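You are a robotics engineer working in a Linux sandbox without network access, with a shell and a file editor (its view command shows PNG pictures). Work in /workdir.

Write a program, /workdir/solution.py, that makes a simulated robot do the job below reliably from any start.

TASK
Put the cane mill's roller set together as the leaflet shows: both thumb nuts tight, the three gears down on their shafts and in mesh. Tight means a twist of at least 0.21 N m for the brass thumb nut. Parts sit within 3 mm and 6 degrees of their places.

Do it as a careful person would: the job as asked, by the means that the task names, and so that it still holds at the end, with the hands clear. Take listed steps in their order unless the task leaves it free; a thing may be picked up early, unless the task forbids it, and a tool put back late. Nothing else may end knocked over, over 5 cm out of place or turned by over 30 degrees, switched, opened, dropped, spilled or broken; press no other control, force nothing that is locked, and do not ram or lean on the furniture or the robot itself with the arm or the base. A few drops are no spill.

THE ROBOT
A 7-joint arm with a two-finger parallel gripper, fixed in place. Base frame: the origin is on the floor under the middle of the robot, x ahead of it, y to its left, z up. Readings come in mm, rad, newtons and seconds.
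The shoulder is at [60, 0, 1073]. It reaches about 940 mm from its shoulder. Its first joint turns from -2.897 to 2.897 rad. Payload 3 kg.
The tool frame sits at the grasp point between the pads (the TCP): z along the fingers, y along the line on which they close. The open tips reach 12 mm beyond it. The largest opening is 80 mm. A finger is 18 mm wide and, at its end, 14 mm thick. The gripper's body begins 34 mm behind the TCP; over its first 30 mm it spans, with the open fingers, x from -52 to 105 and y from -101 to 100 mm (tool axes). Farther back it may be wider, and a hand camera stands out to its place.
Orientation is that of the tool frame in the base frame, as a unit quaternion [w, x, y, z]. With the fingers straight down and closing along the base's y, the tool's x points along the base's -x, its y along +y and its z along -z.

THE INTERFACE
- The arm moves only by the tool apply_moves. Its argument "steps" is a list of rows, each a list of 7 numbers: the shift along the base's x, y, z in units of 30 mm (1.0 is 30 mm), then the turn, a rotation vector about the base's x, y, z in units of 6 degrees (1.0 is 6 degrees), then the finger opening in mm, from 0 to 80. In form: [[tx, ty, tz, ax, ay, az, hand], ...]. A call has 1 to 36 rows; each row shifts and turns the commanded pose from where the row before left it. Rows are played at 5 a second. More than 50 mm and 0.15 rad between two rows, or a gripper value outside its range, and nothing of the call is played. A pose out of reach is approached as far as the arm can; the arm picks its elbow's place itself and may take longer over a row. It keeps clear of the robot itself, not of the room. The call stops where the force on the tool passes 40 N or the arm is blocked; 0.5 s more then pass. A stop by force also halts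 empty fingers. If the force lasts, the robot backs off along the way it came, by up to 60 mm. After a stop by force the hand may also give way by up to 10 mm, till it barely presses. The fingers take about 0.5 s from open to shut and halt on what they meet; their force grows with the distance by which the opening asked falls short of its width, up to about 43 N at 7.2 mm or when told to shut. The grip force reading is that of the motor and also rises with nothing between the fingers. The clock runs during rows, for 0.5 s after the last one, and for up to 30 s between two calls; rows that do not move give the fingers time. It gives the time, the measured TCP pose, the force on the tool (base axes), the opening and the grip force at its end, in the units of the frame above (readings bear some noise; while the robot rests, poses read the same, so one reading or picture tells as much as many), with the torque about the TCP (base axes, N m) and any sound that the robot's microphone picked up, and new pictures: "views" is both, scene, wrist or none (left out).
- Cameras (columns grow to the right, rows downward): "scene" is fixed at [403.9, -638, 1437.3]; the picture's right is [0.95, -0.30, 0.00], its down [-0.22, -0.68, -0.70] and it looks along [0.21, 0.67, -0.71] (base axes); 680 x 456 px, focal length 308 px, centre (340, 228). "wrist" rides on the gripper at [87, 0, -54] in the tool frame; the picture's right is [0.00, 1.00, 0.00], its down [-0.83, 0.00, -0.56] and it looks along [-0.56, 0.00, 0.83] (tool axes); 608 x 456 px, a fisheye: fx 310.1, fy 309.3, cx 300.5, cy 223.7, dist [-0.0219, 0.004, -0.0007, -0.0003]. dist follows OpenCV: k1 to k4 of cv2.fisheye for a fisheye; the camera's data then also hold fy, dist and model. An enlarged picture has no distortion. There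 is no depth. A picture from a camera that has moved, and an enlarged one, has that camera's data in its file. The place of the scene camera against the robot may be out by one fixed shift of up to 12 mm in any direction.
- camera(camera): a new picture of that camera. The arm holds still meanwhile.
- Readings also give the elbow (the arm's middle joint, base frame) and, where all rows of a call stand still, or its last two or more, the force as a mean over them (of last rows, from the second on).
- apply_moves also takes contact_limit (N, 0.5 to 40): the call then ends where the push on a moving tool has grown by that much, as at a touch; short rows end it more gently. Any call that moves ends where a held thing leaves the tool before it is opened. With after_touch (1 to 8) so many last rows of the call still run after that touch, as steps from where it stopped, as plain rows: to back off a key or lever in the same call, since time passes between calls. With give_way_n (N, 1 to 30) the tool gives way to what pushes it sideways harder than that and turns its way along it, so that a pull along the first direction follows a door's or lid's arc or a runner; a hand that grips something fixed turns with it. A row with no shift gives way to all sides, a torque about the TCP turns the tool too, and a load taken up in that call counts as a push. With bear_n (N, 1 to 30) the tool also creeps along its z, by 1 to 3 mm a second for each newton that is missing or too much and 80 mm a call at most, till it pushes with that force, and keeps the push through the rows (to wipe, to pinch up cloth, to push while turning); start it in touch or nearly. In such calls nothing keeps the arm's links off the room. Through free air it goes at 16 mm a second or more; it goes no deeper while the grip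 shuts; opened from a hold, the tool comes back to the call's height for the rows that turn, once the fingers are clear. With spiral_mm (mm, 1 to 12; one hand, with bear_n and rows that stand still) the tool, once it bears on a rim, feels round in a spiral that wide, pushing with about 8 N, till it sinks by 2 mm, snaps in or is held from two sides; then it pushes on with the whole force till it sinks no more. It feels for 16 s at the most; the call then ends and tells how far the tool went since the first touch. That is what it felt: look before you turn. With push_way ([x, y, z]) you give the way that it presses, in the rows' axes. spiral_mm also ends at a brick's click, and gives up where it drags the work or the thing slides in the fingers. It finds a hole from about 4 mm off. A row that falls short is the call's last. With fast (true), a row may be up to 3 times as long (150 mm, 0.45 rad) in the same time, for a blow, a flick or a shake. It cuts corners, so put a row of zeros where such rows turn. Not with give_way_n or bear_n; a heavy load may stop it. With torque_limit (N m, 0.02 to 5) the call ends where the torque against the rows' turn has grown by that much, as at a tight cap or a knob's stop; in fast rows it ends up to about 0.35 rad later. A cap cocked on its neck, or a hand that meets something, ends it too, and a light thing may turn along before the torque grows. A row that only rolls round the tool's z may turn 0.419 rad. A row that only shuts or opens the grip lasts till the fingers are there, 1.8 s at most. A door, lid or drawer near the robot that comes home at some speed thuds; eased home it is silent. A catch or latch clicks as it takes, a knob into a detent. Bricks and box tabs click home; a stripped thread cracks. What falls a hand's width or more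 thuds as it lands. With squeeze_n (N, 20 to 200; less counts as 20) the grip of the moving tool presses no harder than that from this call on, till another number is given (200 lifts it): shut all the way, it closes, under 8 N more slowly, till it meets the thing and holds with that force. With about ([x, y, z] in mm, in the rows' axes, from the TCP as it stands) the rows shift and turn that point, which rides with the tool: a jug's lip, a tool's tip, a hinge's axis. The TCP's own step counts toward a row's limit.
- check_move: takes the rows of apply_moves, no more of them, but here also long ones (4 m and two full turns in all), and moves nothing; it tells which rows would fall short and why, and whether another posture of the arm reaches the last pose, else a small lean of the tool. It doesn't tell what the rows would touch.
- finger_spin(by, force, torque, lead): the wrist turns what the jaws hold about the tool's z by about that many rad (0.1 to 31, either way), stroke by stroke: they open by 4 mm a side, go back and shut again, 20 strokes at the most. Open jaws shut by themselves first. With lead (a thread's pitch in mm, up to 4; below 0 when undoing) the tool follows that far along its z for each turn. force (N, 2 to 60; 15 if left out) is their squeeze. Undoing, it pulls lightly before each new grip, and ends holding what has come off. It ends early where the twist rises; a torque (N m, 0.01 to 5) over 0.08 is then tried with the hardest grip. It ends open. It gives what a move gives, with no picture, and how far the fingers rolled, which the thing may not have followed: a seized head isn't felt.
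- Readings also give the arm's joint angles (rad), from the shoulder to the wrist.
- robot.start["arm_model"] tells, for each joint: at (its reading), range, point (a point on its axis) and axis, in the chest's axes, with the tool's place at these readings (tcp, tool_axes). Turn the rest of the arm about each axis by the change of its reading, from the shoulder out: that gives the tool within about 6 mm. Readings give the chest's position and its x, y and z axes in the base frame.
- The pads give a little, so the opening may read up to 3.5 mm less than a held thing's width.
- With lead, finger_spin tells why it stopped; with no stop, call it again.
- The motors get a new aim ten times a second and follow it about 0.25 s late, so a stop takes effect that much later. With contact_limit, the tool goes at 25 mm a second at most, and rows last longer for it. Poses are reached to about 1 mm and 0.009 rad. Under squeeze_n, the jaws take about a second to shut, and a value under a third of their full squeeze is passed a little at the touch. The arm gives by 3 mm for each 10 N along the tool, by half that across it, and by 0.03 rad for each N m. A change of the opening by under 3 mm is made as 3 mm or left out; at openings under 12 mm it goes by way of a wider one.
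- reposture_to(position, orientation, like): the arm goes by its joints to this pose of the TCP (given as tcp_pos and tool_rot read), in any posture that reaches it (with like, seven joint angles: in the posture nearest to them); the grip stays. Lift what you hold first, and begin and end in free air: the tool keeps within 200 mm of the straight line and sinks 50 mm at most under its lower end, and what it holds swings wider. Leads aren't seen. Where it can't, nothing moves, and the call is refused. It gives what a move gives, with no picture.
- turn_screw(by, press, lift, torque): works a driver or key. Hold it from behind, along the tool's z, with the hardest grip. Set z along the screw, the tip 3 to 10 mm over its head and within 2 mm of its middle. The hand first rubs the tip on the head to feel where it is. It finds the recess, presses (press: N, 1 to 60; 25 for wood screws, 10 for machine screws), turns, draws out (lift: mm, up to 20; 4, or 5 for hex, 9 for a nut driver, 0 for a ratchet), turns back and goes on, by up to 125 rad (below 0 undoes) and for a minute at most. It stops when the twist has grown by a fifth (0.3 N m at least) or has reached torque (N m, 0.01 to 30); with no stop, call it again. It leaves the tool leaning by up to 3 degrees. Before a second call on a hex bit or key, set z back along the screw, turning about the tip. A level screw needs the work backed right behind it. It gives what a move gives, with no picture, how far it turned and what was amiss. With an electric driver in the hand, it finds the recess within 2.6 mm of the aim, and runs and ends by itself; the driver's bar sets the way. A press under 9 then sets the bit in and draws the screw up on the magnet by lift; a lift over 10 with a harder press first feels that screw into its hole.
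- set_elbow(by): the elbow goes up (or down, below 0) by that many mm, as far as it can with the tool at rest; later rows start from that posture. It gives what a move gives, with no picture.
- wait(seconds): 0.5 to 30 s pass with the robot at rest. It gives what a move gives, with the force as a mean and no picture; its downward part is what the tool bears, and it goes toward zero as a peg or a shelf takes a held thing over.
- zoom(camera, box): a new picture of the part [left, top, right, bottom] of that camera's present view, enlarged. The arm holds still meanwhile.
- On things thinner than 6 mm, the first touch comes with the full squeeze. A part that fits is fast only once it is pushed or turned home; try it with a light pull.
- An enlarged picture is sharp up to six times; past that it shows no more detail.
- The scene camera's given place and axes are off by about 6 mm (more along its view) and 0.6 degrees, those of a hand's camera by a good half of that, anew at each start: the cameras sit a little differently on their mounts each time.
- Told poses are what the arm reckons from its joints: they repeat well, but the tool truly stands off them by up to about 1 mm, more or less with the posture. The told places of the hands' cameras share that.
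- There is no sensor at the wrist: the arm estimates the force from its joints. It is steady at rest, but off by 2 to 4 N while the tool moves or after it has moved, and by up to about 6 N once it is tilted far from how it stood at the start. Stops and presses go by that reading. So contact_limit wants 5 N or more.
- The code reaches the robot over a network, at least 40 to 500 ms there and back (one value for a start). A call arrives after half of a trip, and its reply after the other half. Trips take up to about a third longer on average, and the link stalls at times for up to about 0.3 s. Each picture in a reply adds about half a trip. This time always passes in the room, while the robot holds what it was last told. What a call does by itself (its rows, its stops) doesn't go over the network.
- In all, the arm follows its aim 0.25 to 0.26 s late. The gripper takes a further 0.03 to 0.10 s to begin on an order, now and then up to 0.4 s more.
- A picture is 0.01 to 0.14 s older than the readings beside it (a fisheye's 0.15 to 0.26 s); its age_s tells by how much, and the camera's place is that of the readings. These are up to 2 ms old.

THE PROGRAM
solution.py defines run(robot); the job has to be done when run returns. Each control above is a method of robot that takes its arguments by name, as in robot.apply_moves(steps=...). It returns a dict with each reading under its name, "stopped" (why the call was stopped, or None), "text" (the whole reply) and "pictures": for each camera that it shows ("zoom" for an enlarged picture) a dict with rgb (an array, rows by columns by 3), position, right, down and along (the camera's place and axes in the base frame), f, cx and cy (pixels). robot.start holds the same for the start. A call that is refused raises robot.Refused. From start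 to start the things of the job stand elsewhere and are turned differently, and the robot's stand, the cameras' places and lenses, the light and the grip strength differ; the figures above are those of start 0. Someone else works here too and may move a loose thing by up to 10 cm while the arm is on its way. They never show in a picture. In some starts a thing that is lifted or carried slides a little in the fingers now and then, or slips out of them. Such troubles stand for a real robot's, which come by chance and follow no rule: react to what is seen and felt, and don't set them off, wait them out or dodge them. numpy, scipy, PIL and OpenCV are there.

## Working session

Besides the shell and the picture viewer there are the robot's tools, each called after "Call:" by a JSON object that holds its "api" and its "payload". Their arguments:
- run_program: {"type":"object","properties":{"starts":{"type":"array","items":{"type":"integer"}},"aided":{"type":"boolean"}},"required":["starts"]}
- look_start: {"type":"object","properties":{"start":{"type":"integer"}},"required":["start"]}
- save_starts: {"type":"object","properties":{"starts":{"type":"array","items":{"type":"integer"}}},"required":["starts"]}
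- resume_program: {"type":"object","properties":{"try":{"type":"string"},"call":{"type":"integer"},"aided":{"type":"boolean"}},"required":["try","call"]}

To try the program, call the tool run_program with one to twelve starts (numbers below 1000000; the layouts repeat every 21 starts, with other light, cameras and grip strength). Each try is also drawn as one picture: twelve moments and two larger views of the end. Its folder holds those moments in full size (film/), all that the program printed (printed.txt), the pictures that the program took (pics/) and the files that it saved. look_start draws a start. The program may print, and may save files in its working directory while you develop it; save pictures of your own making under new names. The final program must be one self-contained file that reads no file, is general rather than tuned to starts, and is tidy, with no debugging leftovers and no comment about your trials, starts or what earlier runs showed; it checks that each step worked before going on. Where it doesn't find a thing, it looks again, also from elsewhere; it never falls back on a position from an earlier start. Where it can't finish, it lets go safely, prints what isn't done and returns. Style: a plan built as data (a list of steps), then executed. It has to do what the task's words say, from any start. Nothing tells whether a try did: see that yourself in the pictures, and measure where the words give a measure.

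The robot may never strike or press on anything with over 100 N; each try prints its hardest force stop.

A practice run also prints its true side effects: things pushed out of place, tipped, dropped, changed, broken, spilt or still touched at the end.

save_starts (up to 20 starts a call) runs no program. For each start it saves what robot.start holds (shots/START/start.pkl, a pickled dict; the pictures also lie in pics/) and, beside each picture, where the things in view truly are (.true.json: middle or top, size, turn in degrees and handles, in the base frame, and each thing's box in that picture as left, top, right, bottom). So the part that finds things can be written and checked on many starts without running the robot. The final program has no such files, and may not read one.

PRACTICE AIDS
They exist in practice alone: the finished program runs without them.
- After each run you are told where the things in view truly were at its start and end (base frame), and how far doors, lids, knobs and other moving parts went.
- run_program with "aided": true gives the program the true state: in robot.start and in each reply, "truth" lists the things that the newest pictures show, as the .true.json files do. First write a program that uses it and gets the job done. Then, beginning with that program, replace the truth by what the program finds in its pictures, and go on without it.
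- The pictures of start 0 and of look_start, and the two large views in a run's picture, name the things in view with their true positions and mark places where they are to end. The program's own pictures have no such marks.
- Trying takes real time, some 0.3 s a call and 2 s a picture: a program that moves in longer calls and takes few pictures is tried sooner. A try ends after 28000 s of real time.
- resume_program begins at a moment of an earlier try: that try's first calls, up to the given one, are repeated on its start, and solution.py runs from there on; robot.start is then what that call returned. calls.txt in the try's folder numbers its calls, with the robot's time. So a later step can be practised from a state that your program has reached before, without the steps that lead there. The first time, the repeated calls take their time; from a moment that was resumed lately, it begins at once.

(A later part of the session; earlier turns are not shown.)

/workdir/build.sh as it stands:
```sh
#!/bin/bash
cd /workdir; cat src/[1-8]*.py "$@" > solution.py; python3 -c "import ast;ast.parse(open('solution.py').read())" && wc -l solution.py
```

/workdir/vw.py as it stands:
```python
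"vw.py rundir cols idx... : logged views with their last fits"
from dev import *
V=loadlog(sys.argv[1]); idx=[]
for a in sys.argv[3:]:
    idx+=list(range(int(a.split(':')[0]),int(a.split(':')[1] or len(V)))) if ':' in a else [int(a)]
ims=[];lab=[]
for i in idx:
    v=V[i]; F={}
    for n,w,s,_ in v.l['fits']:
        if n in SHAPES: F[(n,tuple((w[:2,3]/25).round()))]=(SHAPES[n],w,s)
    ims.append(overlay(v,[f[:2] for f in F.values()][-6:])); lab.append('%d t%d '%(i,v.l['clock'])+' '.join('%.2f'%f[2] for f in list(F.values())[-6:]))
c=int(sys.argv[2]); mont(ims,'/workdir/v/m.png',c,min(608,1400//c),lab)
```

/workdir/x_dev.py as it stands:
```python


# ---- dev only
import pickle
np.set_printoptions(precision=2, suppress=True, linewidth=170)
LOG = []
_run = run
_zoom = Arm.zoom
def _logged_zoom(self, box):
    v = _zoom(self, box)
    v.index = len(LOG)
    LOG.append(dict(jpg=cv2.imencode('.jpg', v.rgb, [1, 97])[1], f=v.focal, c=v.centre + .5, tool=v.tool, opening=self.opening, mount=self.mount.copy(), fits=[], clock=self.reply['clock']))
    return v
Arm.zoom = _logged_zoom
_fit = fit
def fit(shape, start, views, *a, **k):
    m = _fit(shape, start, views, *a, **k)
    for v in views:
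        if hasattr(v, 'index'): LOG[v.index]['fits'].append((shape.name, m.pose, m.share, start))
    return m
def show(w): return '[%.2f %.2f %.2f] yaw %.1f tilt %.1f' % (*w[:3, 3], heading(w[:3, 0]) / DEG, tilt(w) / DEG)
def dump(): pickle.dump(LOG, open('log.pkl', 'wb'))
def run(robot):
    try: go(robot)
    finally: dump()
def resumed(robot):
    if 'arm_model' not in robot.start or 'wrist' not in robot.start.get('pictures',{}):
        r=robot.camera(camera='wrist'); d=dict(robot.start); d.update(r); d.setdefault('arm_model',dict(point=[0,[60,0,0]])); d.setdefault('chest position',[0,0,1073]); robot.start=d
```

```bash
cd /workdir
ls runs/020_start12; cut -c1-170 runs/020_start12/log.txt | head -150
```

```text
calls.txt
film
film.png
log.pkl
log.txt
pics
printed.txt
solution.py
states.pkl
t92 v18 carry_out ===== find the frame and the parts done; call 55 cpu 33 missing {}
t125 v19 sight large roller [389.94 276.97 740.98] yaw 34.6 tilt 0.0 m0.71
t128 v20 sight large roller [389.87 276.92 740.94] yaw 34.7 tilt 0.1 m0.71
t128 v20 approach lean0 tw15 d344 lasting True op28
t131 v20 play {'contact_limit': 10} [390.  277.3 837.7] F[ 0.9 -1.1  1.1] op27.6 g0  
t132 v20 play {'squeeze_n': 200} [390.3 277.  837.5] F[ 2.2 -1.2  1. ] op13.8 g23  
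t135 v21 measure [-0.71 -0.03 98.21] slant 0.1 moved 1.76 m0.57,0.61
t140 v22 follow_frame [467.37 458.47 739.68] yaw -111.8 tilt 0.0 sh0.96
t140 v23 measure [-0.74 -0.02 97.92] slant -0.7 moved 0.29 m0.54,0.54
t145 v24 measure [ 0.13 -0.09 98.68] slant 0.4 moved 1.16 m0.57,0.61
t149 v25 measure [-0.64 -0.14 98.06] slant -0.6 moved 0.99 m0.57,0.57
t156 v25 play {'contact_limit': 8.0} [486.5 451.4 879.8] F[ 0.  -0.9 -4.2] op13.8 g23  
t156 v25 lower to 20.0: [ 0.61 -0.04 19.76]
t157 v26 measure [-0.46 -0.19 98.17] slant -0.4 moved 0.22 m0.53,0.56
t159 v26 play {'contact_limit': 8.0} [486.2 451.1 875.3] F[-0.1 -0.6 -5.6] op13.8 g23  
t159 v26 lower to 15.0: [ 0.22 -0.81 15.16]
t162 v26 play {'contact_limit': 8.0} [486.3 452.3 862. ] F[-0.6 -1.4 -5.3] op13.8 g23  TOUCH
t162 v26 lower to -3.5: [0.32 0.39 1.86]
t166 v27 seen_on_seat [-0.16  0.16  0.45] tilt 0.7 m0.66
t166 v27 carry_out ===== large roller done; call 87 cpu 34
t173 v28 sight small roller [202.15 708.42 744.09] yaw 20.3 tilt 0.1 m0.68
t176 v29 sight small roller [202.40 708.08 744.37] yaw 20.6 tilt 0.1 m0.72
t176 v29 approach lean0 tw22 d636 lasting True op28
t179 v29 play {'contact_limit': 10} [202.7 708.  840.7] F[ 0.6 -1.2  0.7] op27.6 g0  
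t180 v29 play {'squeeze_n': 200} [203.  708.  840.8] F[ 0.9 -1.1  0.8] op13.6 g23  
t183 v30 measure [ 0.14  0.08 97.2 ] slant 0.7 moved 0.80 m0.68,0.68
t189 v31 follow_frame [467.60 458.60 739.74] yaw -111.8 tilt 0.0 sh0.92
t189 v32 measure [ 0.01  0.16 97.5 ] slant 0.8 moved 0.33 m0.63,0.63
t194 v33 measure [-0.02  0.17 97.5 ] slant 0.9 moved 0.04 m0.63,0.63
t200 v33 play {'contact_limit': 8.0} [439.2 430.2 879.4] F[-0.7  0.1 -2.9] op13.6 g23  
t200 v33 lower to 20.0: [-0.14  0.27 19.86]
t202 v34 measure [ 0.59  0.12 97.31] slant 1.1 moved 0.65 m0.68,0.68
t204 v34 play {'contact_limit': 8.0} [439.4 430.2 874.6] F[-1.7 -0.7 -3.5] op13.6 g23  
t204 v34 lower to 15.0: [-0.12 -0.33 15.25]
t206 v34 play {'contact_limit': 8.0} [439.3 431.  860.2] F[-1.  -1.6 -1.5] op13.6 g23  TOUCH
t206 v34 lower to -3.5: [-0.22  0.47  0.85]
t212 v35 seen_on_seat [-0.03 -0.08 -0.01] tilt 0.8 m0.75
t212 v35 carry_out ===== first small roller done; call 115 cpu 36
t217 v36 sight small roller [294.36 759.21 743.26] yaw 41.5 tilt 0.1 m0.71
t221 v37 sight small roller [294.27 758.19 744.43] yaw 41.3 tilt 0.1 m0.73
t221 v37 approach lean0 tw16 d707 lasting True op28
t224 v37 play {'contact_limit': 10} [294.7 758.2 841.2] F[-0.4  0.2  0.3] op27.6 g0  
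t225 v37 play {'squeeze_n': 200} [294.7 758.2 841.4] F[-0.3  0.1  0.4] op13.8 g23  
t228 v38 measure [ 0.92  0.07 97.69] slant 1.1 moved 0.96 m0.66,0.66
t234 v39 follow_frame [467.93 458.43 739.84] yaw -111.7 tilt 0.0 sh0.88
t234 v40 measure [ 0.57  0.1  97.64] slant 0.8 moved 0.36 m0.64,0.64
t239 v41 measure [ 0.53  0.17 97.82] slant 0.9 moved 0.20 m0.62,0.62
t246 v41 play {'contact_limit': 8.0} [466.5 497.3 879.8] F[ 0.3 -0.7 -3.2] op13.8 g23  
t246 v41 lower to 20.0: [ 0.35  0.92 19.85]
t247 v42 measure [ 1.08  0.3  97.92] slant 1.3 moved 0.58 m0.56,0.56
t249 v42 play {'contact_limit': 8.0} [466.2 498.3 875. ] F[-0.4 -0.8 -3.2] op13.8 g23  
t249 v42 lower to 15.0: [-0.22  1.42 14.94]
t252 v42 play {'contact_limit': 8.0} [466.7 498.3 860.5] F[-0.5 -1.  -1.1] op13.8 g23  TOUCH
t252 v42 lower to -3.5: [0.28 1.42 0.44]
t256 v43 seen_on_seat [ 0.04  0.38 -0.09] tilt 0.9 m0.72
t256 v43 carry_out ===== second small roller done; call 142 cpu 38
t261 v44 sight bearing plate [703.24 338.61 756.01] yaw -61.3 tilt 0.4 m0.79
t265 v45 sight bearing plate [703.25 338.63 756.14] yaw -61.4 tilt 0.5 m0.78
t265 v45 approach lean0 tw91 d599 lasting True op24
t268 v45 play {'contact_limit': 10} [659.9 315.3 776.1] F[ 0.2 -0.5 -0.2] op23.7 g0  
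t269 v45 play {'squeeze_n': 200} [660.  315.3 776.5] F[0.4 0.  0.2] op9.9 g23  
t272 v46 measure [  0.77 -48.86  20.3 ] slant 0.0 moved 0.66 m0.81,0.81
t277 v47 follow_frame [467.29 459.10 739.54] yaw -111.8 tilt 0.0 sh0.82
t277 v48 measure [  0.72 -48.8   20.49] slant 0.2 moved 0.21 m0.73,0.73
t282 v49 measure [  0.67 -48.86  20.38] slant 0.2 moved 0.14 m0.76,0.76
t287 v49 play {'contact_limit': 8.0} [422.3 478.1 868.1] F[ 0.1 -0.7  2.7] op9.9 g23  
t287 v49 lower to -3.5: [0.21 0.07 0.3 ]
t292 v50 seen_on_seat [0.07 0.05 0.4 ] tilt 0.4 m0.76
t292 v50 carry_out ===== bearing plate done; call 165 cpu 39
t298 v51 sight thumb nut [118.33 773.38 740.08] yaw 0.1 tilt 0.0 m0.78
t303 v52 sight thumb nut [118.29 773.56 739.91] yaw 0.0 tilt 0.0 m0.78
t303 v52 approach lean0 tw24 d697 lasting True op44
t306 v52 play {'contact_limit': 10} [119.  773.2 755.7] F[-0.6  0.8  1.1] op43.7 g0  
t307 v52 play {'squeeze_n': 200} [118.9 773.4 756.1] F[ 0.2 -0.5  3. ] op28.8 g23  
t310 v53 measure [-0.23  0.   16.48] slant 0.5 moved 0.33 m0.80,0.82
t317 v54 follow_frame [467.33 459.91 739.07] yaw -111.7 tilt 0.0 sh0.86
t317 v55 measure [-0.22 -0.03 16.45] slant 0.3 moved 0.04 m0.72,0.66
t322 v56 measure [-0.14 -0.03 16.37] slant 0.2 moved 0.11 m0.74,0.61
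t325 v56 play {'contact_limit': 6} [434.5 374.7 877. ] F[-0.5 -0.6  1. ] op28.8 g22  TOUCH
t325 v56 lower to -2.0: [ 0.49 -1.34  7.36]
t385 v56 spin [434.5 374.8 874. ] F[ 0.2 -1.1  1.2] op44.9 g0  rolled 17.977 strokes 7 None
t389 v57 seen_on_seat [-0.21 -0.11  4.89] tilt 3.7 m0.73
t393 v57 play {'contact_limit': 10} [434.2 376.8 874.2] F[-0.9 -0.1  1. ] op44.9 g0  
t453 v57 spin [434.3 374.5 871.9] F[-0.7 -1.2  1.1] op44.4 g0  rolled 15.533 strokes 6 None
t458 v58 seen_on_seat [-0.19 -0.15  2.19] tilt 3.8 m0.71
t462 v58 play {'contact_limit': 10} [434.6 376.8 871.8] F[-0.9 -0.7  0.5] op44.4 g0  
t522 v58 spin [433.9 374.  870.7] F[-1.  -0.5  0.1] op44.9 g0  rolled 10.402 strokes 6 None
t527 v59 seen_on_seat [-0.03 -0.08 -0.21] tilt 4.6 m0.72
t531 v59 play {'contact_limit': 10} [434.3 376.7 869.1] F[ 0.5 -1.7  0.6] op44.9 g0  
t592 v59 spin [434.1 374.9 870.6] F[-1.8 -0.7  0.3] op44.9 g0  rolled 10.489 strokes 8 None
t596 v60 seen_on_seat [ 0.01 -0.21 -0.02] tilt 3.2 m0.78
t601 v60 play {'contact_limit': 10} [434.2 375.7 868.3] F[-0.5 -2.7  1.1] op44.9 g0  
t649 v60 spin [431.4 374.8 870.5] F[-1.2 -0.7 -0.5] op44.9 g0  rolled 6.301 strokes 6 the twist at the wrist rose to the torque asked for
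t653 v61 seen_on_seat [-0.04 -0.34 -1.37] tilt 2.3 m0.81
t653 v61 carry_out ===== first thumb nut done; call 220 cpu 41
t659 v62 sight thumb nut [279.25 612.82 744.37] yaw -0.0 tilt 0.0 m0.73
t663 v63 sight thumb nut [279.35 613.00 744.15] yaw -0.1 tilt 0.0 m0.75
t663 v63 approach lean0 tw20 d573 lasting True op44
t665 v63 play {'contact_limit': 10} [279.8 612.8 760.2] F[-0.7 -1.  -0.9] op44.9 g0  
t667 v63 play {'squeeze_n': 200} [279.6 612.8 760.3] F[-0.8 -1.3 -0.6] op29.2 g23  
t670 v64 measure [-0.16 -0.04 16.51] slant 0.3 moved 0.37 m0.75,0.77
t676 v65 follow_frame [465.79 458.77 739.16] yaw -112.2 tilt 0.0 sh0.80
t676 v66 measure [-0.32 -0.06 16.56] slant 0.1 moved 0.17 m0.70,0.71
t681 v67 measure [-0.26 -0.02 16.5 ] slant 0.1 moved 0.09 m0.76,0.65
t684 v67 play {'contact_limit': 6} [500.5 541.5 876.8] F[-0.7 -1.9  1.1] op29.2 g22  TOUCH
t684 v67 lower to -2.0: [ 0.84 -0.22  6.94]
t746 v67 spin [500.7 542.  875.1] F[-1.2 -1.9  0.2] op45.8 g0  rolled 18.151 strokes 7 None
t750 v68 seen_on_seat [-0.1   0.01  4.03] tilt 3.4 m0.73
t754 v68 play {'contact_limit': 10} [499.3 542.4 873.1] F[-0.2 -0.6  0.2] op45.8 g0  
t814 v68 spin [498.3 544.9 872.8] F[-0.1 -1.8 -0.7] op44.6 g0  rolled 15.708 strokes 6 None
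t819 v69 seen_on_seat [-0.12  0.05  1.45] tilt 3.8 m0.74
t822 v69 play {'contact_limit': 10} [500.7 541.6 870.8] F[-0.8 -0.4  0.9] op44.6 g0  
t886 v69 spin [497.8 545.3 872.8] F[ 0.  -0.6 -1.2] op45.8 g0  rolled 12.584 strokes 6 None
t890 v70 seen_on_seat [-0.07  0.02  1.56] tilt 3.4 m0.70
t894 v70 play {'contact_limit': 10} [499.4 542.5 871. ] F[-0.6 -1.1 -0.7] op45.8 g0  
t968 v70 spin [500.6 542.  873.4] F[ 0.1 -1.   1.1] op46.0 g0  rolled 12.828 strokes 8 the twist at the wrist rose to the torque asked for
t973 v71 seen_on_seat [-0.06 -0.05  0.8 ] tilt 3.5 m0.73
t973 v71 carry_out ===== second thumb nut done; call 266 cpu 43
t979 v72 sight bush [644.08 182.63 744.69] yaw 0.0 tilt 0.0 m0.90
t982 v73 sight bush [643.72 182.41 745.12] yaw -0.0 tilt 0.0 m0.90
t982 v73 approach lean0 tw23 d533 lasting True op46
t985 v73 play {'contact_limit': 10} [643.5 182.5 763.6] F[ 1.5 -1.9 -1.1] op46.0 g0  
t986 v73 play {'squeeze_n': 200} [643.5 182.5 763.9] F[ 1.4 -2.2 -1.4] op30.8 g23  
t989 v74 measure [-0.08 -0.15 18.71] slant 0.2 moved 0.16 m0.84,0.84
t993 v75 measure [-0.38 -0.21 18.89] slant 0.3 moved 0.36 m0.86,0.86
t997 v75 play {'contact_limit': 6.0} [665.3 239.4 762.9] F[-1.2 -1.  -0.2] op30.6 g23  TOUCH
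t997 v75 lower to -5.0: [ 0.08  0.76 -0.07]
t1000 v75 set_down 
t1003 v76 sight bush [665.04 239.14 745.08] yaw 0.1 tilt 0.2 m0.89
t1006 v77 sight bush [664.99 239.18 745.13] yaw 0.2 tilt 0.2 m0.89
t1006 v77 approach lean0 tw18 d571 lasting True op46
t1009 v77 play {'contact_limit': 10} [664.8 238.9 765.2] F[-0.5 -2.1  0.2] op45.5 g0  
t1010 v77 play {'squeeze_n': 200} [664.5 238.8 764.9] F[-1.  -1.4  0.1] op30.4 g23  
t1013 v78 measure [-1.1  -0.13 19.79] slant -0.2 moved 0.52 m0.81,0.82
t1019 v79 follow_frame [465.92 458.85 739.33] yaw -112.2 tilt 0.0 sh0.83
t1019 v80 remeasure [-0.59 20.48 22.38] yaw 162.2 tilt 0.0 sh0.97
t1019 v81 measure [-1.23 -0.18 19.82] slant -0.4 moved 0.14 m0.85,0.85
t1025 v82 measure [-1.19 -0.18 19.76] slant -0.6 moved 0.07 m0.88,0.88
t1027 v82 play {'contact_limit': 8.0} [484.8 450.6 887.3] F[ 0.1 -1.  -0.5] op30.4 g23  
t1027 v82 lower to 20.5: [ 0.27 -0.15 20.  ]
t1029 v82 play {'contact_limit': 8.0} [485.  450.5 883.8] F[-1.3 -2.3 -0.1] op30.4 g23  TOUCH
t1029 v82 lower to -3.5: [ 1.14  0.11 16.5 ]
t1046 v82 play {'bear_n': 20, 'spiral_mm': 2, 'push_way': [0, 0, -1]} [483.7 448.5 869.1] F[-0.1 -1.9  1. ] op30.4 g23  stopped in row 2: it sank and bears again, or is h
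t1048 v82 play {'contact_limit': 27} [483.8 448.6 869.1] F[-0.9 -3.5  2.3] op30.4 g23  TOUCH
t1048 v82 lower to -9.0: [ 0.04 -1.59  1.82]
t1053 v83 seen_on_seat [ 0.05 -0.08  1.48] tilt 0.7 m0.83
t1053 v83 carry_out ===== bush of the large roller done; call 311 cpu 46
t1058 v84 sight bush [592.51 247.45 745.30] yaw -0.0 tilt 0.0 m0.89
t1061 v85 sight bush [592.85 247.49 744.90] yaw 0.0 tilt 0.0 m0.88
t1061 v85 approach lean0 tw15 d510 lasting True op46
```

View /workdir/runs/020_start12/film.png

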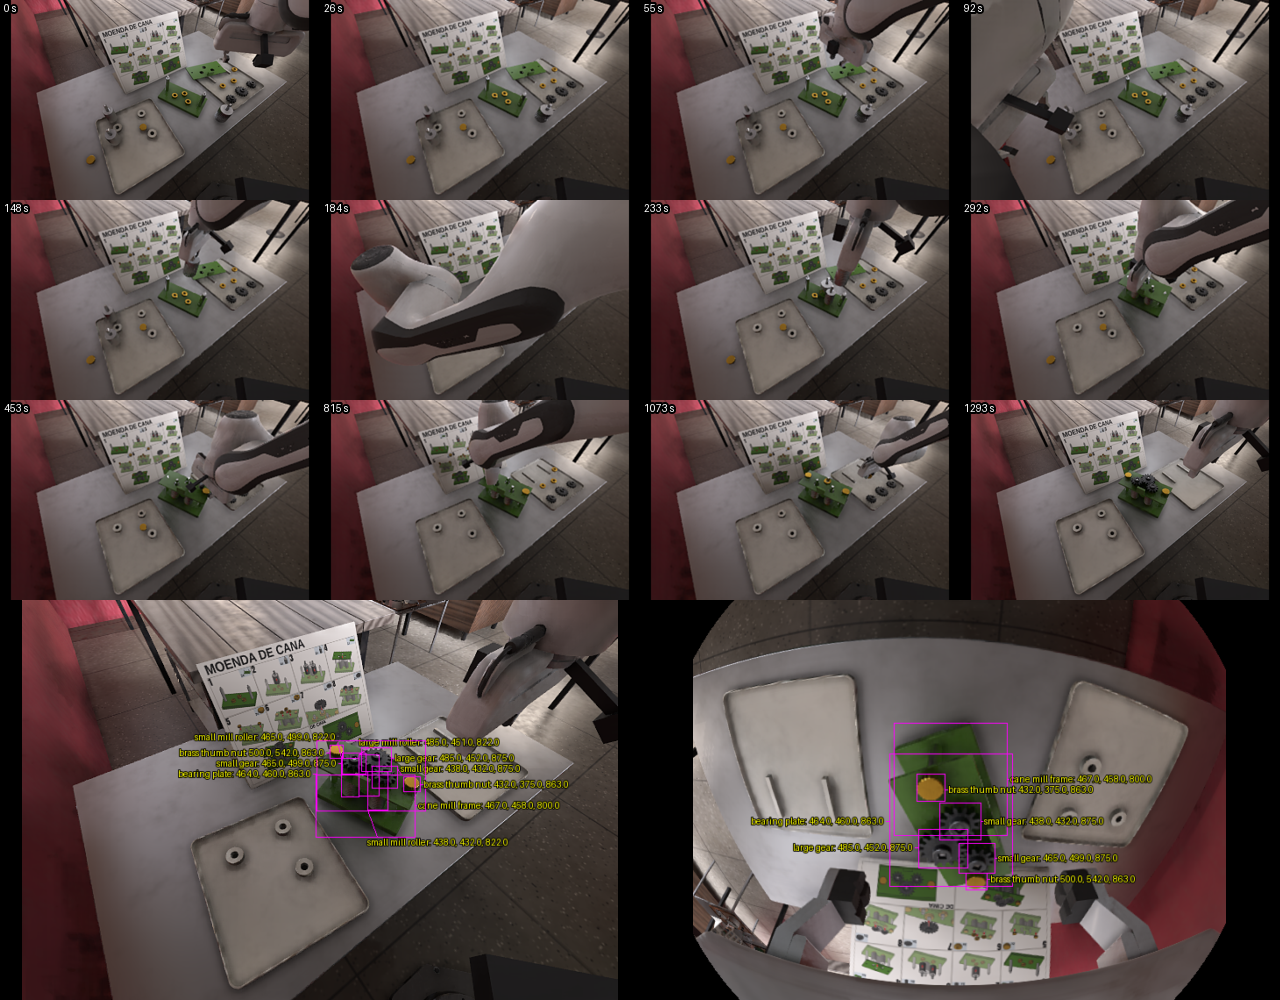

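```bash
cd /workdir && ls -l --time-style=full-iso solution.py runs/020_start12/{solution.py,log.txt,film.png} runs/020_start1/{solution.py,log.txt,film.png} | cut -c30-; grep -v "play {'contact_limit': 10}\|squeeze_n': 200" runs/020_start12/log.txt | cut -c1-150 | sed -n '130,230p' | grep -v "sight\|approach" | head -70
```

```text
368 1970-01-01 00:00:00.000000000 +0000 runs/020_start1/film.png
914 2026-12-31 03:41:17.115282108 +0000 runs/020_start1/log.txt
640 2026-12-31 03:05:59.496146135 +0000 runs/020_start1/solution.py
630 1970-01-01 00:00:00.000000000 +0000 runs/020_start12/film.png
398 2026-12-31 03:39:41.130970831 +0000 runs/020_start12/log.txt
640 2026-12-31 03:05:59.496146135 +0000 runs/020_start12/solution.py
640 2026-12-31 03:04:05.113058704 +0000 solution.py
t1076 v87 play {'contact_limit': 6.0} [647.1 219.8 763.8] F[ 0.5 -1.5  0.5] op31.1 g23  TOUCH
t1076 v87 lower to -5.0: [0.86 0.4  1.21]
t1079 v87 set_down 
t1093 v90 measure [-0.44 -0.16 19.22] slant 0.0 moved 0.39 m0.83,0.83
t1098 v91 follow_frame [465.70 458.25 738.87] yaw -112.2 tilt 0.0 sh0.68
t1098 v92 remeasure [34.66 -15.75 22.37] yaw 100.3 tilt 0.0 sh1.00
t1098 v93 measure [-0.57 -0.23 19.32] slant -0.4 moved 0.17 m0.85,0.85
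t1104 v94 measure [-0.61 -0.21 19.28] slant -0.7 moved 0.06 m0.87,0.87
t1107 v94 play {'contact_limit': 8.0} [437.5 432.1 885.7] F[-0.9 -2.6 -1.6] op31.1 g23  
t1107 v94 lower to 20.5: [-0.07  0.24 19.35]
t1109 v94 play {'contact_limit': 8.0} [437.4 430.9 868. ] F[-0.1 -1.4  0.4] op30.8 g23  TOUCH
t1109 v94 lower to -3.5: [0.57 0.18 1.65]
t1111 v94 play {'contact_limit': 27} [437.3 431.2 866.4] F[-3.1 -4.6 17.5] op30.6 g23  
t1111 v94 lower to -9.0: [0.5  0.64 0.05]
t1116 v95 seen_on_seat [-0.04 -0.02  2.65] tilt 0.8 m0.88
t1116 v95 carry_out ===== bush of the first small roller done; call 355 cpu 48
t1137 v98 measure [-0.06  0.03 18.91] slant -0.1 moved 0.22 m0.85,0.80
t1144 v99 follow_frame [466.23 459.14 738.73] yaw -112.2 tilt 0.0 sh0.91
t1144 v100 remeasure [-36.72 -15.45 22.39] yaw 139.6 tilt 0.0 sh0.98
t1144 v101 measure [-0.1  -0.11 18.94] slant -0.4 moved 0.15 m0.82,0.81
t1149 v102 measure [-0.16 -0.14 18.94] slant -0.6 moved 0.07 m0.86,0.86
t1152 v102 play {'contact_limit': 8.0} [465.6 499.  886.5] F[-1.  -0.6  0.4] op31.5 g23  
t1152 v102 lower to 20.5: [-0.05  0.11 20.62]
t1154 v102 play {'contact_limit': 8.0} [465.3 498.4 872.5] F[-1.2 -2.4  0.8] op31.5 g22  TOUCH
t1154 v102 lower to -3.5: [ 0.43 -0.04  6.62]
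t1159 v102 play {'bear_n': 20, 'spiral_mm': 2, 'push_way': [0, 0, -1]} [465.6 497.8 866.4] F[-0.1 -1.3  0. ] op31.3 g23  stopped in row 2: it sank and
t1160 v102 play {'contact_limit': 27} [465.7 498.1 866.3] F[-3.2 -9.1 19.1] op31.3 g23  
t1160 v102 lower to -9.0: [ 0.89 -0.29  0.42]
t1165 v103 seen_on_seat [0.19 0.02 2.11] tilt 3.6 m0.85
t1165 v103 carry_out ===== bush of the second small roller done; call 385 cpu 50
t1186 v106 measure [ 0.2   0.   24.79] slant 0.3 moved 0.25 m0.76,0.75
t1191 v107 follow_frame [465.94 458.69 738.85] yaw -112.2 tilt 0.0 sh0.84
t1191 v108 remeasure [-0.81 20.68 22.46] yaw 161.3 tilt 0.0 sh0.98
t1191 v109 measure [ 0.32 -0.02 24.71] slant 0.3 moved 0.15 m0.76,0.76
t1196 v110 measure [ 0.4  -0.02 24.6 ] slant 0.3 moved 0.14 m0.78,0.78
t1200 v110 play {'contact_limit': 8.0} [485.9 451.5 888.9] F[-0.3 -2.1 -1.1] op24.4 g23  TOUCH
t1200 v110 lower to -3.5: [ 0.4  -0.21  2.15]
t1204 v111 seen_on_seat [-0.17  0.16  1.64] tilt 0.2 m0.84
t1204 v111 carry_out ===== large gear done; call 411 cpu 54
t1224 v114 measure [-0.28 -0.02 24.57] slant 0.5 moved 0.32 m0.81,0.80
t1230 v115 follow_frame [466.11 458.80 739.01] yaw -112.2 tilt 0.0 sh0.82
t1230 v116 remeasure [35.82 -15.62 22.48] yaw 100.7 tilt 0.0 sh0.98
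t1230 v117 remeasure [-0.62 20.62 124.48] yaw 71.5 tilt 0.0 sh0.96
t1230 v118 measure [-0.18 -0.03 24.52] slant 0.5 moved 0.11 m0.81,0.81
t1236 v119 measure [-0.24 -0.01 24.51] slant 0.4 moved 0.07 m0.79,0.79
t1239 v119 play {'contact_limit': 8.0} [437.8 431.6 897.8] F[-1.7 -0.2  0.6] op24.6 g23  TOUCH
t1239 v119 lower to 9.0: [ 0.1   0.19 10.98]
t1242 v119 play {'contact_limit': 8.0} [438.3 431.6 888.6] F[-0.4 -1.1  0.1] op24.6 g23  TOUCH
t1242 v119 lower to -3.5: [0.47 0.38 1.78]
t1247 v120 seen_on_seat [-0.12  0.2   1.88] tilt 0.4 m0.82
t1247 v120 carry_out ===== first small gear done; call 438 cpu 58
t1265 v123 measure [-0.37 -0.01 25.49] slant 0.2 moved 0.22 m0.81,0.81
t1271 v124 follow_frame [465.65 458.76 738.56] yaw -112.3 tilt 0.0 sh0.84
t1271 v125 remeasure [-37.57 -15.96 22.58] yaw 139.1 tilt 0.0 sh1.00
t1271 v126 remeasure [-0.94 20.77 125.24] yaw 71.9 tilt 0.0 sh0.97
t1271 v127 measure [-0.08 -0.   25.34] slant 0.4 moved 0.33 m0.75,0.75
t1276 v128 measure [-0.01 -0.   25.3 ] slant 0.4 moved 0.07 m0.76,0.77
t1279 v128 play {'contact_limit': 8.0} [465.4 498.7 896.3] F[ 0.4 -1.8 -1.3] op24.4 g23  
t1279 v128 lower to 9.0: [ 0.25 -0.69  9.13]
t1282 v128 play {'contact_limit': 8.0} [465.6 499.5 889.4] F[ 0.3 -1.9  1. ] op24.4 g23  TOUCH
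t1282 v128 lower to -3.5: [0.44 0.11 2.23]
t1287 v129 seen_on_seat [-0.08 -0.34  1.26] tilt 0.4 m0.81
t1287 v129 carry_out ===== second small gear done; call 466 cpu 61
```

```bash
cd /workdir && grep -v "play {'contact_limit': 10}\|squeeze_n': 200" runs/020_start1/log.txt | cut -c1-150 > /tmp/l; head -22 /tmp/l; echo ...; grep -E "spin|=====|set_down|TROUBLE|search" /tmp/l | cut -c1-190
```

```text
t67 v19 carry_out ===== find the frame and the parts done; call 58 cpu 36 missing {}
t101 v20 sight large roller [678.54 121.23 766.76] yaw 22.7 tilt 90.3 m0.64
t105 v21 sight large roller [678.39 120.98 767.19] yaw 22.6 tilt 90.3 m0.65
t105 v21 approach lean4 tw109 d564 lasting True op28
t108 v21 play {'squeeze_n': 20} [713.6  30.9 769.2] F[ 3.3 -1.3 -0.4] op13.6 g24  
t113 v22 measure [-53.31   0.25  83.11] slant -31.1 moved 91.81 m0.21,0.71
t116 v23 measure [-48.48  -0.01  84.54] slant -28.6 moved 5.04 m0.65,0.70
t119 v24 measure [ 5.81  0.09 96.14] slant 6.8 moved 55.52 m0.27,0.62
t123 v25 measure [ 6.58  0.22 96.06] slant 7.3 moved 0.78 m0.65,0.65
t127 v26 follow_frame [662.92 -57.45 740.19] yaw -26.7 tilt 0.0 sh0.96
t127 v27 measure [ 7.08  0.26 96.04] slant 7.6 moved 0.50 m0.63,0.63
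t131 v28 measure [ 6.98  0.17 96.1 ] slant 7.6 moved 0.15 m0.61,0.61
t136 v28 play {'contact_limit': 8.0} [666.5 -40.8 878.9] F[ 1.2 -0.5 -5.8] op13.7 g24  
t136 v28 lower to 20.0: [ 0.13 -0.44 20.22]
t137 v29 measure [ 6.92  0.15 96.04] slant 7.5 moved 0.08 m0.63,0.63
t138 v29 play {'contact_limit': 8.0} [665.5 -40.6 874.3] F[ 2.  -1.6 -5.3] op13.7 g24  
t138 v29 lower to 15.0: [-0.83 -0.25 15.68]
t141 v29 play {'contact_limit': 8.0} [666.8 -39.9 859.8] F[ 2.1 -1.4 -5.2] op13.7 g24  TOUCH
t141 v29 lower to -3.5: [0.46 0.65 1.18]
t146 v30 seen_on_seat [ 0.   -0.02 -0.11] tilt 1.0 m0.65
t146 v30 carry_out ===== large roller done; call 98 cpu 39
t151 v31 sight small roller [698.96 390.91 743.69] yaw -1.0 tilt 0.1 m0.75
...
t67 v19 carry_out ===== find the frame and the parts done; call 58 cpu 36 missing {}
t146 v30 carry_out ===== large roller done; call 98 cpu 39
t179 v38 carry_out ===== first small roller done; call 125 cpu 41
t211 v46 carry_out ===== second small roller done; call 153 cpu 43
t241 v53 carry_out ===== bearing plate done; call 179 cpu 44
t327 v59 spin [743.4 -97.  870.5] F[ 1.6 -1.7  0.1] op44.8 g0  rolled 18.151 strokes 7 None
t400 v60 spin [743.4 -97.1 867.9] F[ 1.1 -0.6 -1.2] op45.1 g0  rolled 14.486 strokes 7 None
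t471 v61 spin [740.9 -98.3 872. ] F[ 2.3 -1.2 -0.7] op44.8 g0  rolled 5.253 strokes 9 None
t524 v62 spin [743.1 -97.2 867.5] F[ 1.2 -2.1  0.6] op44.9 g0  rolled 5.253 strokes 5 the twist at the wrist rose to the torque asked for
t527 v63 carry_out ===== first thumb nut done; call 228 cpu 46
t615 v69 spin [582.3 -16.  870.7] F[ 1.  -2.   0.5] op45.2 g0  rolled 18.5 strokes 7 None
t691 v70 spin [581.7 -16.2 869. ] F[ 1.1 -3.1  1. ] op44.9 g0  rolled 14.032 strokes 7 None
t745 v71 spin [581.4 -17.6 871.4] F[ 0.9 -0.4  0.2] op44.8 g0  rolled 6.318 strokes 6 the twist at the wrist rose to the torque asked for
t748 v72 carry_out ===== second thumb nut done; call 266 cpu 49
t786 v80 carry_out ===== bush of the large roller done; call 296 cpu 51
t807 v84 set_down 
t833 v91 set_down 
t855 v95 set_down 
t879 v102 set_down 
t902 v106 set_down 
t931 v112 search bush missing 0 ['[742.58 43.04 740.96] yaw -90.1 tilt 0.4', '[510.24 -64.43 740.20] yaw 0.0 tilt 0.0']
t931 v113 sight TROUBLE the bush was not where it had been
t931 v113 approach TROUBLE the bush was not where it had been
t967 v119 set_down 
t1096 v128 set_down 
t1216 v167 search bush missing 1 ['[510.24 -64.43 740.20] yaw 0.0 tilt 0.0']
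t1216 v168 sight TROUBLE the bush was not where it had been
t1216 v168 approach TROUBLE the bush was not where it had been
t1252 v171 set_down 
t1300 v185 search bush missing 1 ['[554.83 -144.43 743.09] yaw 0.0 tilt 0.0']
t1300 v186 sight TROUBLE the bush was not where it had been
t1300 v186 approach TROUBLE the bush was not where it had been
t1360 v199 search bush missing 1 ['[554.67 -144.20 743.16] yaw 0.0 tilt 0.0']
t1360 v200 sight TROUBLE the bush was not where it had been
t1360 v200 approach TROUBLE the bush was not where it had been
t1367 v200 carry_out TROUBLE bush of the first small roller did not work out
```

```bash
cd /workdir && for d in runs/019_start* runs/018_start*; do echo $d $(stat -c %y $d/solution.py | cut -c12-19) $(stat -c %y $d/log.pkl | cut -c12-19) $(tail -1 $d/calls.txt); done; ls -l --time-style=full-iso runs/020_start12/pics | head -5; ls runs/020_start12/pics | wc -l;  ls -l --time-style=full-iso runs/020_start12/pics | grep png | awk '{print $7,$9}' | cut -c1-8,19- | awk 'NR%4==0' | tr '\n' ' '; df -h /workdir | tail -1; du -sh runs/020_start12
```

```text
runs/019_start1 02:01:29 02:02:37 56 64.4 s zoom
runs/019_start10 02:02:05 02:03:29 55 80.9 s zoom
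runs/019_start11 02:01:29 02:02:41 59 67.8 s zoom
runs/019_start12 02:01:46 02:03:18 56 91.9 s zoom
runs/019_start13 02:02:04 02:03:22 55 66.6 s zoom
runs/019_start14 02:01:46 02:03:11 55 89.1 s zoom
runs/019_start15 02:02:03 02:03:28 54 77.5 s zoom
runs/019_start16 02:01:45 02:03:06 55 83.4 s zoom
runs/019_start17 02:01:29 02:03:19 64 115.6 s zoom
runs/019_start18 02:01:29 02:03:07 68 93.9 s zoom
runs/019_start19 02:01:45 02:03:28 65 98.9 s zoom
runs/019_start8 02:02:01 02:03:08 56 63.3 s zoom
runs/018_start0 01:57:44 01:58:50 40 58.1 s zoom
runs/018_start1 01:57:45 01:58:45 42 48.9 s zoom
runs/018_start2 01:58:19 01:59:17 37 48.2 s zoom
runs/018_start3 01:58:05 01:59:25 44 65.5 s zoom
runs/018_start4 01:58:06 01:59:09 37 52.9 s zoom
runs/018_start5 01:57:44 01:58:42 38 48.4 s zoom
runs/018_start6 01:58:00 01:59:23 51 66.5 s zoom
runs/018_start7 01:58:06 01:59:13 43 56.5 s zoom
runs/018_start8 01:57:43 01:58:38 40 48.2 s zoom
runs/018_start9 01:58:24 01:59:23 37 46.5 s zoom
total 63336
-rw-r--r-- 1 agent agent    195 1970-01-01 00:00:00.000000000 +0000 000_scene.json
-rw-r--r-- 1 agent agent 445851 1970-01-01 00:00:00.000000000 +0000 000_scene.png
-rw-r--r-- 1 agent agent    266 1970-01-01 00:00:00.000000000 +0000 000_wrist.json
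-rw-r--r-- 1 agent agent 400291 1970-01-01 00:00:00.000000000 +0000 000_wrist.png
264
00:00:00 008_zoom.png 00:00:00 026_zoom.png 00:00:00 036_zoom.png 00:00:00 046_zoom.png 00:00:00 065_zoom.png 00:00:00 083_zoom.png 00:00:00 095_zoom.png 00:00:00 114_zoom.png 00:00:00 128_zoom.png 00:00:00 146_zoom.png 00:00:00 159_zoom.png 00:00:00 176_zoom.png 00:00:00 189_zoom.png 00:00:00 209_zoom.png 00:00:00 224_zoom.png 00:00:00 257_zoom.png 00:00:00 272_zoom.png 00:00:00 292_zoom.png 00:00:00 314_zoom.png 00:00:00 332_zoom.png 00:00:00 343_zoom.png 00:00:00 360_zoom.png 00:00:00 379_zoom.png 00:00:00 389_zoom.png 00:00:00 409_zoom.png 00:00:00 419_zoom.png 00:00:00 438_zoom.png 00:00:00 449_zoom.png 00:00:00 463_zoom.png 00:00:00 473_zoom.png 00:00:00 488_zoom.png 00:00:00 501_zoom.png 00:00:00 513_zoom.png /dev/vda        252G  2.6G   79G   4% /
81M	runs/020_start12
```

```bash
cd /workdir
awk '/bush of the large roller done/{f=1} f' /tmp/l | cut -c1-175 | grep -v approach | head -75
```

```text
t786 v80 carry_out ===== bush of the large roller done; call 296 cpu 51
t792 v81 sight bush [642.25 -434.41 744.28] yaw -0.2 tilt 0.0 m0.89
t794 v82 sight bush [641.81 -434.24 744.85] yaw -0.6 tilt 0.0 m0.88
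t799 v83 measure [ 0.83 -0.09 18.93] slant 1.3 moved 1.05 m0.85,0.85
t801 v84 measure [ 1.29 -0.09 18.64] slant 1.5 moved 0.54 m0.87,0.87
t804 v84 play {'contact_limit': 6.0} [ 663.1 -356.   764.5] F[ 2.1 -0.8  1.5] op30.8 g24  TOUCH
t804 v84 lower to -5.0: [0.7  0.51 1.44]
t807 v84 set_down 
t809 v85 sight bush [662.70 -356.13 745.16] yaw -0.4 tilt 0.2 m0.89
t811 v86 sight bush [662.64 -356.12 745.31] yaw -0.6 tilt 0.2 m0.91
t817 v87 measure [ 1.16 -0.08 19.06] slant 1.8 moved 1.20 m0.88,0.88
t821 v88 follow_frame [661.72 -56.67 738.94] yaw -26.9 tilt 0.0 sh0.82
t821 v89 remeasure [37.02 -15.92 22.38] yaw -60.3 tilt 0.0 sh0.98
t821 v90 measure [ 1.78 -0.05 18.65] slant 2.1 moved 0.75 m0.85,0.86
t827 v91 measure [ 0.41  0.04 19.64] slant 0.1 moved 1.69 m0.81,0.83
t829 v91 play {'contact_limit': 6.0} [742.6  42.8 760.6] F[ 1.8 -0.6  0.8] op30.4 g24  TOUCH
t829 v91 lower to -5.0: [ 0.86 -0.28  0.57]
t833 v91 set_down 
t838 v92 sight bush [636.79 -264.68 744.37] yaw -0.0 tilt 0.0 m0.90
t840 v93 sight bush [636.36 -264.49 744.72] yaw -0.2 tilt 0.0 m0.91
t845 v94 measure [ 0.06 -0.16 18.72] slant 0.4 moved 0.85 m0.88,0.88
t849 v95 measure [ 0.22 -0.23 18.6 ] slant 0.9 moved 0.21 m0.85,0.85
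t852 v95 play {'contact_limit': 6.0} [ 662.  -356.1  763.8] F[ 1.4 -0.2  1. ] op31.3 g24  TOUCH
t852 v95 lower to -5.0: [0.25 0.23 0.81]
t855 v95 set_down 
t857 v96 sight bush [662.24 -356.14 744.72] yaw -1.6 tilt 0.3 m0.90
t859 v97 sight bush [661.78 -355.91 745.28] yaw -2.2 tilt 0.3 m0.91
t864 v98 measure [ 0.78 -0.09 19.01] slant 1.4 moved 1.09 m0.88,0.88
t868 v99 follow_frame [661.70 -56.67 738.86] yaw -26.9 tilt 0.0 sh0.82
t868 v100 remeasure [37.21 -15.92 22.51] yaw -60.2 tilt 0.0 sh0.98
t868 v101 measure [ 1.51 -0.06 18.54] slant 1.8 moved 0.87 m0.85,0.86
t873 v102 measure [ 0.37 -0.04 19.32] slant -0.0 moved 1.38 m0.82,0.81
t876 v102 play {'contact_limit': 6.0} [ 543.4 -156.3  760.8] F[ 1.3 -1.5  2.6] op30.4 g24  TOUCH
t876 v102 lower to -5.0: [1.48 0.25 1.09]
t879 v102 set_down 
t883 v102 play {'contact_limit': 20} [ 543.3 -156.3  861.2] F[ 1.7 -1.5  0.7] op46.4 g0  
t883 v102 recover 
t887 v103 sight bush [543.34 -155.74 741.19] yaw 30.5 tilt 0.4 m0.92
t889 v104 sight bush [543.64 -155.72 740.74] yaw 29.7 tilt 0.4 m0.91
t894 v105 measure [ 0.17 -0.05 18.28] slant -0.3 moved 0.32 m0.83,0.83
t897 v106 measure [ 0.14 -0.07 18.32] slant -0.3 moved 0.05 m0.85,0.85
t900 v106 play {'contact_limit': 6.0} [ 541.6 -156.1  759.4] F[ 0.8 -2.7  0.4] op30.6 g25  TOUCH
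t900 v106 lower to -5.0: [-0.38  0.38  0.69]
t902 v106 set_down 
t906 v107 sight bush [541.06 -156.15 741.10] yaw 29.5 tilt 0.3 m0.91
t908 v108 sight bush [541.06 -156.15 741.11] yaw 28.3 tilt 0.3 m0.45
t917 v108 play {'contact_limit': 20} [ 541.  -156.4  859.9] F[ 0.4 -0.6  1.7] op46.1 g0  
t917 v108 recover 
t931 v112 search bush missing 0 ['[742.58 43.04 740.96] yaw -90.1 tilt 0.4', '[510.24 -64.43 740.20] yaw 0.0 tilt 0.0']
t931 v113 sight TROUBLE the bush was not where it had been
t936 v112 play {'contact_limit': 20} [ 525.7 -170.2 1022.2] F[ 2.1 -2.1  0.7] op80.0 g0  
t936 v112 recover 
t945 v113 sight bush [742.03 42.16 740.54] yaw -89.6 tilt 0.4 m0.92
t947 v114 sight bush [742.03 42.40 740.81] yaw -87.9 tilt 0.4 m0.91
t952 v115 measure [ 1.46  0.05 19.61] slant 5.0 moved 0.27 m0.87,0.87
t957 v116 follow_frame [661.52 -56.67 739.23] yaw -26.8 tilt 0.0 sh0.84
t957 v117 remeasure [37.29 -16.02 22.57] yaw -60.4 tilt 0.0 sh0.98
t957 v118 measure [ 2.73 -0.04 18.75] slant 6.4 moved 1.54 m0.85,0.86
t962 v119 measure [ 2.7  -0.03 18.86] slant 5.7 moved 0.11 m0.80,0.80
t964 v119 play {'contact_limit': 6.0} [ 542.1 -135.9  760.7] F[ 1.1 -2.1  2.5] op31.0 g24  TOUCH
t964 v119 lower to -5.0: [-0.07  0.3   1.28]
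t967 v119 set_down 
t971 v120 sight bush [542.74 -135.66 741.32] yaw 30.3 tilt 0.1 m0.84
t973 v121 sight bush [542.79 -135.55 741.20] yaw 31.8 tilt 0.1 m0.83
t978 v122 measure [ 1.99 -0.05 20.34] slant 4.6 moved 0.17 m0.83,0.83
t985 v123 follow_frame [661.47 -56.70 739.51] yaw -26.8 tilt 0.0 sh0.85
t985 v124 remeasure [37.13 -16.03 22.57] yaw -60.3 tilt 0.0 sh0.96
t985 v125 measure [ 2.89 -0.07 19.59] slant 6.1 moved 1.17 m0.87,0.76
t988 v126 measure [ 3.61 -0.04 19.13] slant 6.4 moved 0.85 m0.86,0.87
t990 v127 measure [ 3.87  0.   18.95] slant 6.6 moved 0.32 m0.86,0.86
t992 v127 play {'contact_limit': 8.0} [689.8 -88.6 895.5] F[ 2.4 -1.3  0.7] op31.0 g24  TOUCH
t992 v127 lower to 20.5: [ 0.9  -0.32 28.51]
t1010 v127 play {'bear_n': 8, 'spiral_mm': 2, 'push_way': [0, 0, -1]} [695.1 -87.5 890.1] F[ 3.9 -3.8  9.6] op30.6 g24  
t1011 v127 play {'contact_limit': 8.0} [695.7 -87.5 889.4] F[ 2.1 -3.5  1.6] op30.5 g24  TOUCH
t1011 v127 lower to -3.5: [ 7.91  0.26 22.4 ]
```

```bash
cd /workdir && awk '/t1011 v127 lower/{f=1} f' /tmp/l | cut -c1-175 | grep -v approach | head -24; export OMP_NUM_THREADS=1; python3 vw.py runs/020_start1 4 107 108 109 110 111 112 120 122 127 128 129 130
```

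```text
t1011 v127 lower to -3.5: [ 7.91  0.26 22.4 ]
t1028 v127 play {'bear_n': 20, 'spiral_mm': 2, 'push_way': [0, 0, -1]} [695.2 -88.1 886.6] F[ 1.7 -3.8  8.8] op30.5 g24  
t1030 v127 play {'contact_limit': 8.0} [695.  -88.2 885.4] F[ 1.2 -1.3  0.1] op30.5 g25  TOUCH
t1030 v127 lower to -3.5: [ 7.08 -0.5  18.41]
t1042 v127 play {'bear_n': 20, 'spiral_mm': 2, 'push_way': [0, 0, -1]} [697.6 -89.3 874.4] F[ 3.4 -1.8  1.5] op30.5 g24  stopped in row 2: it sank and
t1044 v127 play {'contact_limit': 8.0} [697.1 -89.2 875.3] F[ 2.3 -1.6  0. ] op30.5 g24  TOUCH
t1044 v127 lower to -3.5: [ 9.03 -1.67  8.32]
t1061 v127 play {'bear_n': 20, 'spiral_mm': 3, 'push_way': [0, 0, -1]} [704.2 -89.6 874.8] F[1.4 0.7 8.3] op30.5 g23  
t1063 v127 play {'contact_limit': 8.0} [701.7 -91.3 874.8] F[ 2.2 -1.2 -0.7] op30.5 g24  TOUCH
t1063 v127 lower to -3.5: [13.7  -3.81  7.81]
t1080 v127 play {'bear_n': 20, 'spiral_mm': 4, 'push_way': [0, 0, -1]} [702.9 -90.9 874.7] F[ 2.8 -2.6  7.3] op30.5 g24  
t1082 v127 play {'contact_limit': 8.0} [699.4 -89.6 874.3] F[ 2.1 -1.7  2. ] op30.5 g24  TOUCH
t1082 v127 lower to -3.5: [11.55 -2.18  7.3 ]
t1086 v127 play {'contact_limit': 20} [699.6 -90.3 919.2] F[ 0.5 -1.3 -0.7] op30.5 g24  
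t1086 v127 recover 
t1090 v128 measure [-0.35  0.   22.6 ] slant -2.6 moved 5.58 m0.40,0.52
t1093 v128 play {'contact_limit': 6.0} [ 542.7 -136.   760.5] F[ 2.6 -1.1  1.8] op30.5 g24  TOUCH
t1093 v128 lower to -5.0: [ 0.69  0.38 -2.48]
t1096 v128 set_down 
t1216 v167 search bush missing 1 ['[510.24 -64.43 740.20] yaw 0.0 tilt 0.0']
t1216 v168 sight TROUBLE the bush was not where it had been
t1226 v167 play {'contact_limit': 20} [ 722.8  392.  1015.4] F[ 1.7 -1.3 -0.3] op79.4 g0  
t1226 v167 recover 
t1233 v168 sight bush [511.25 -63.06 741.15] yaw 0.2 tilt 0.0 m0.86
```

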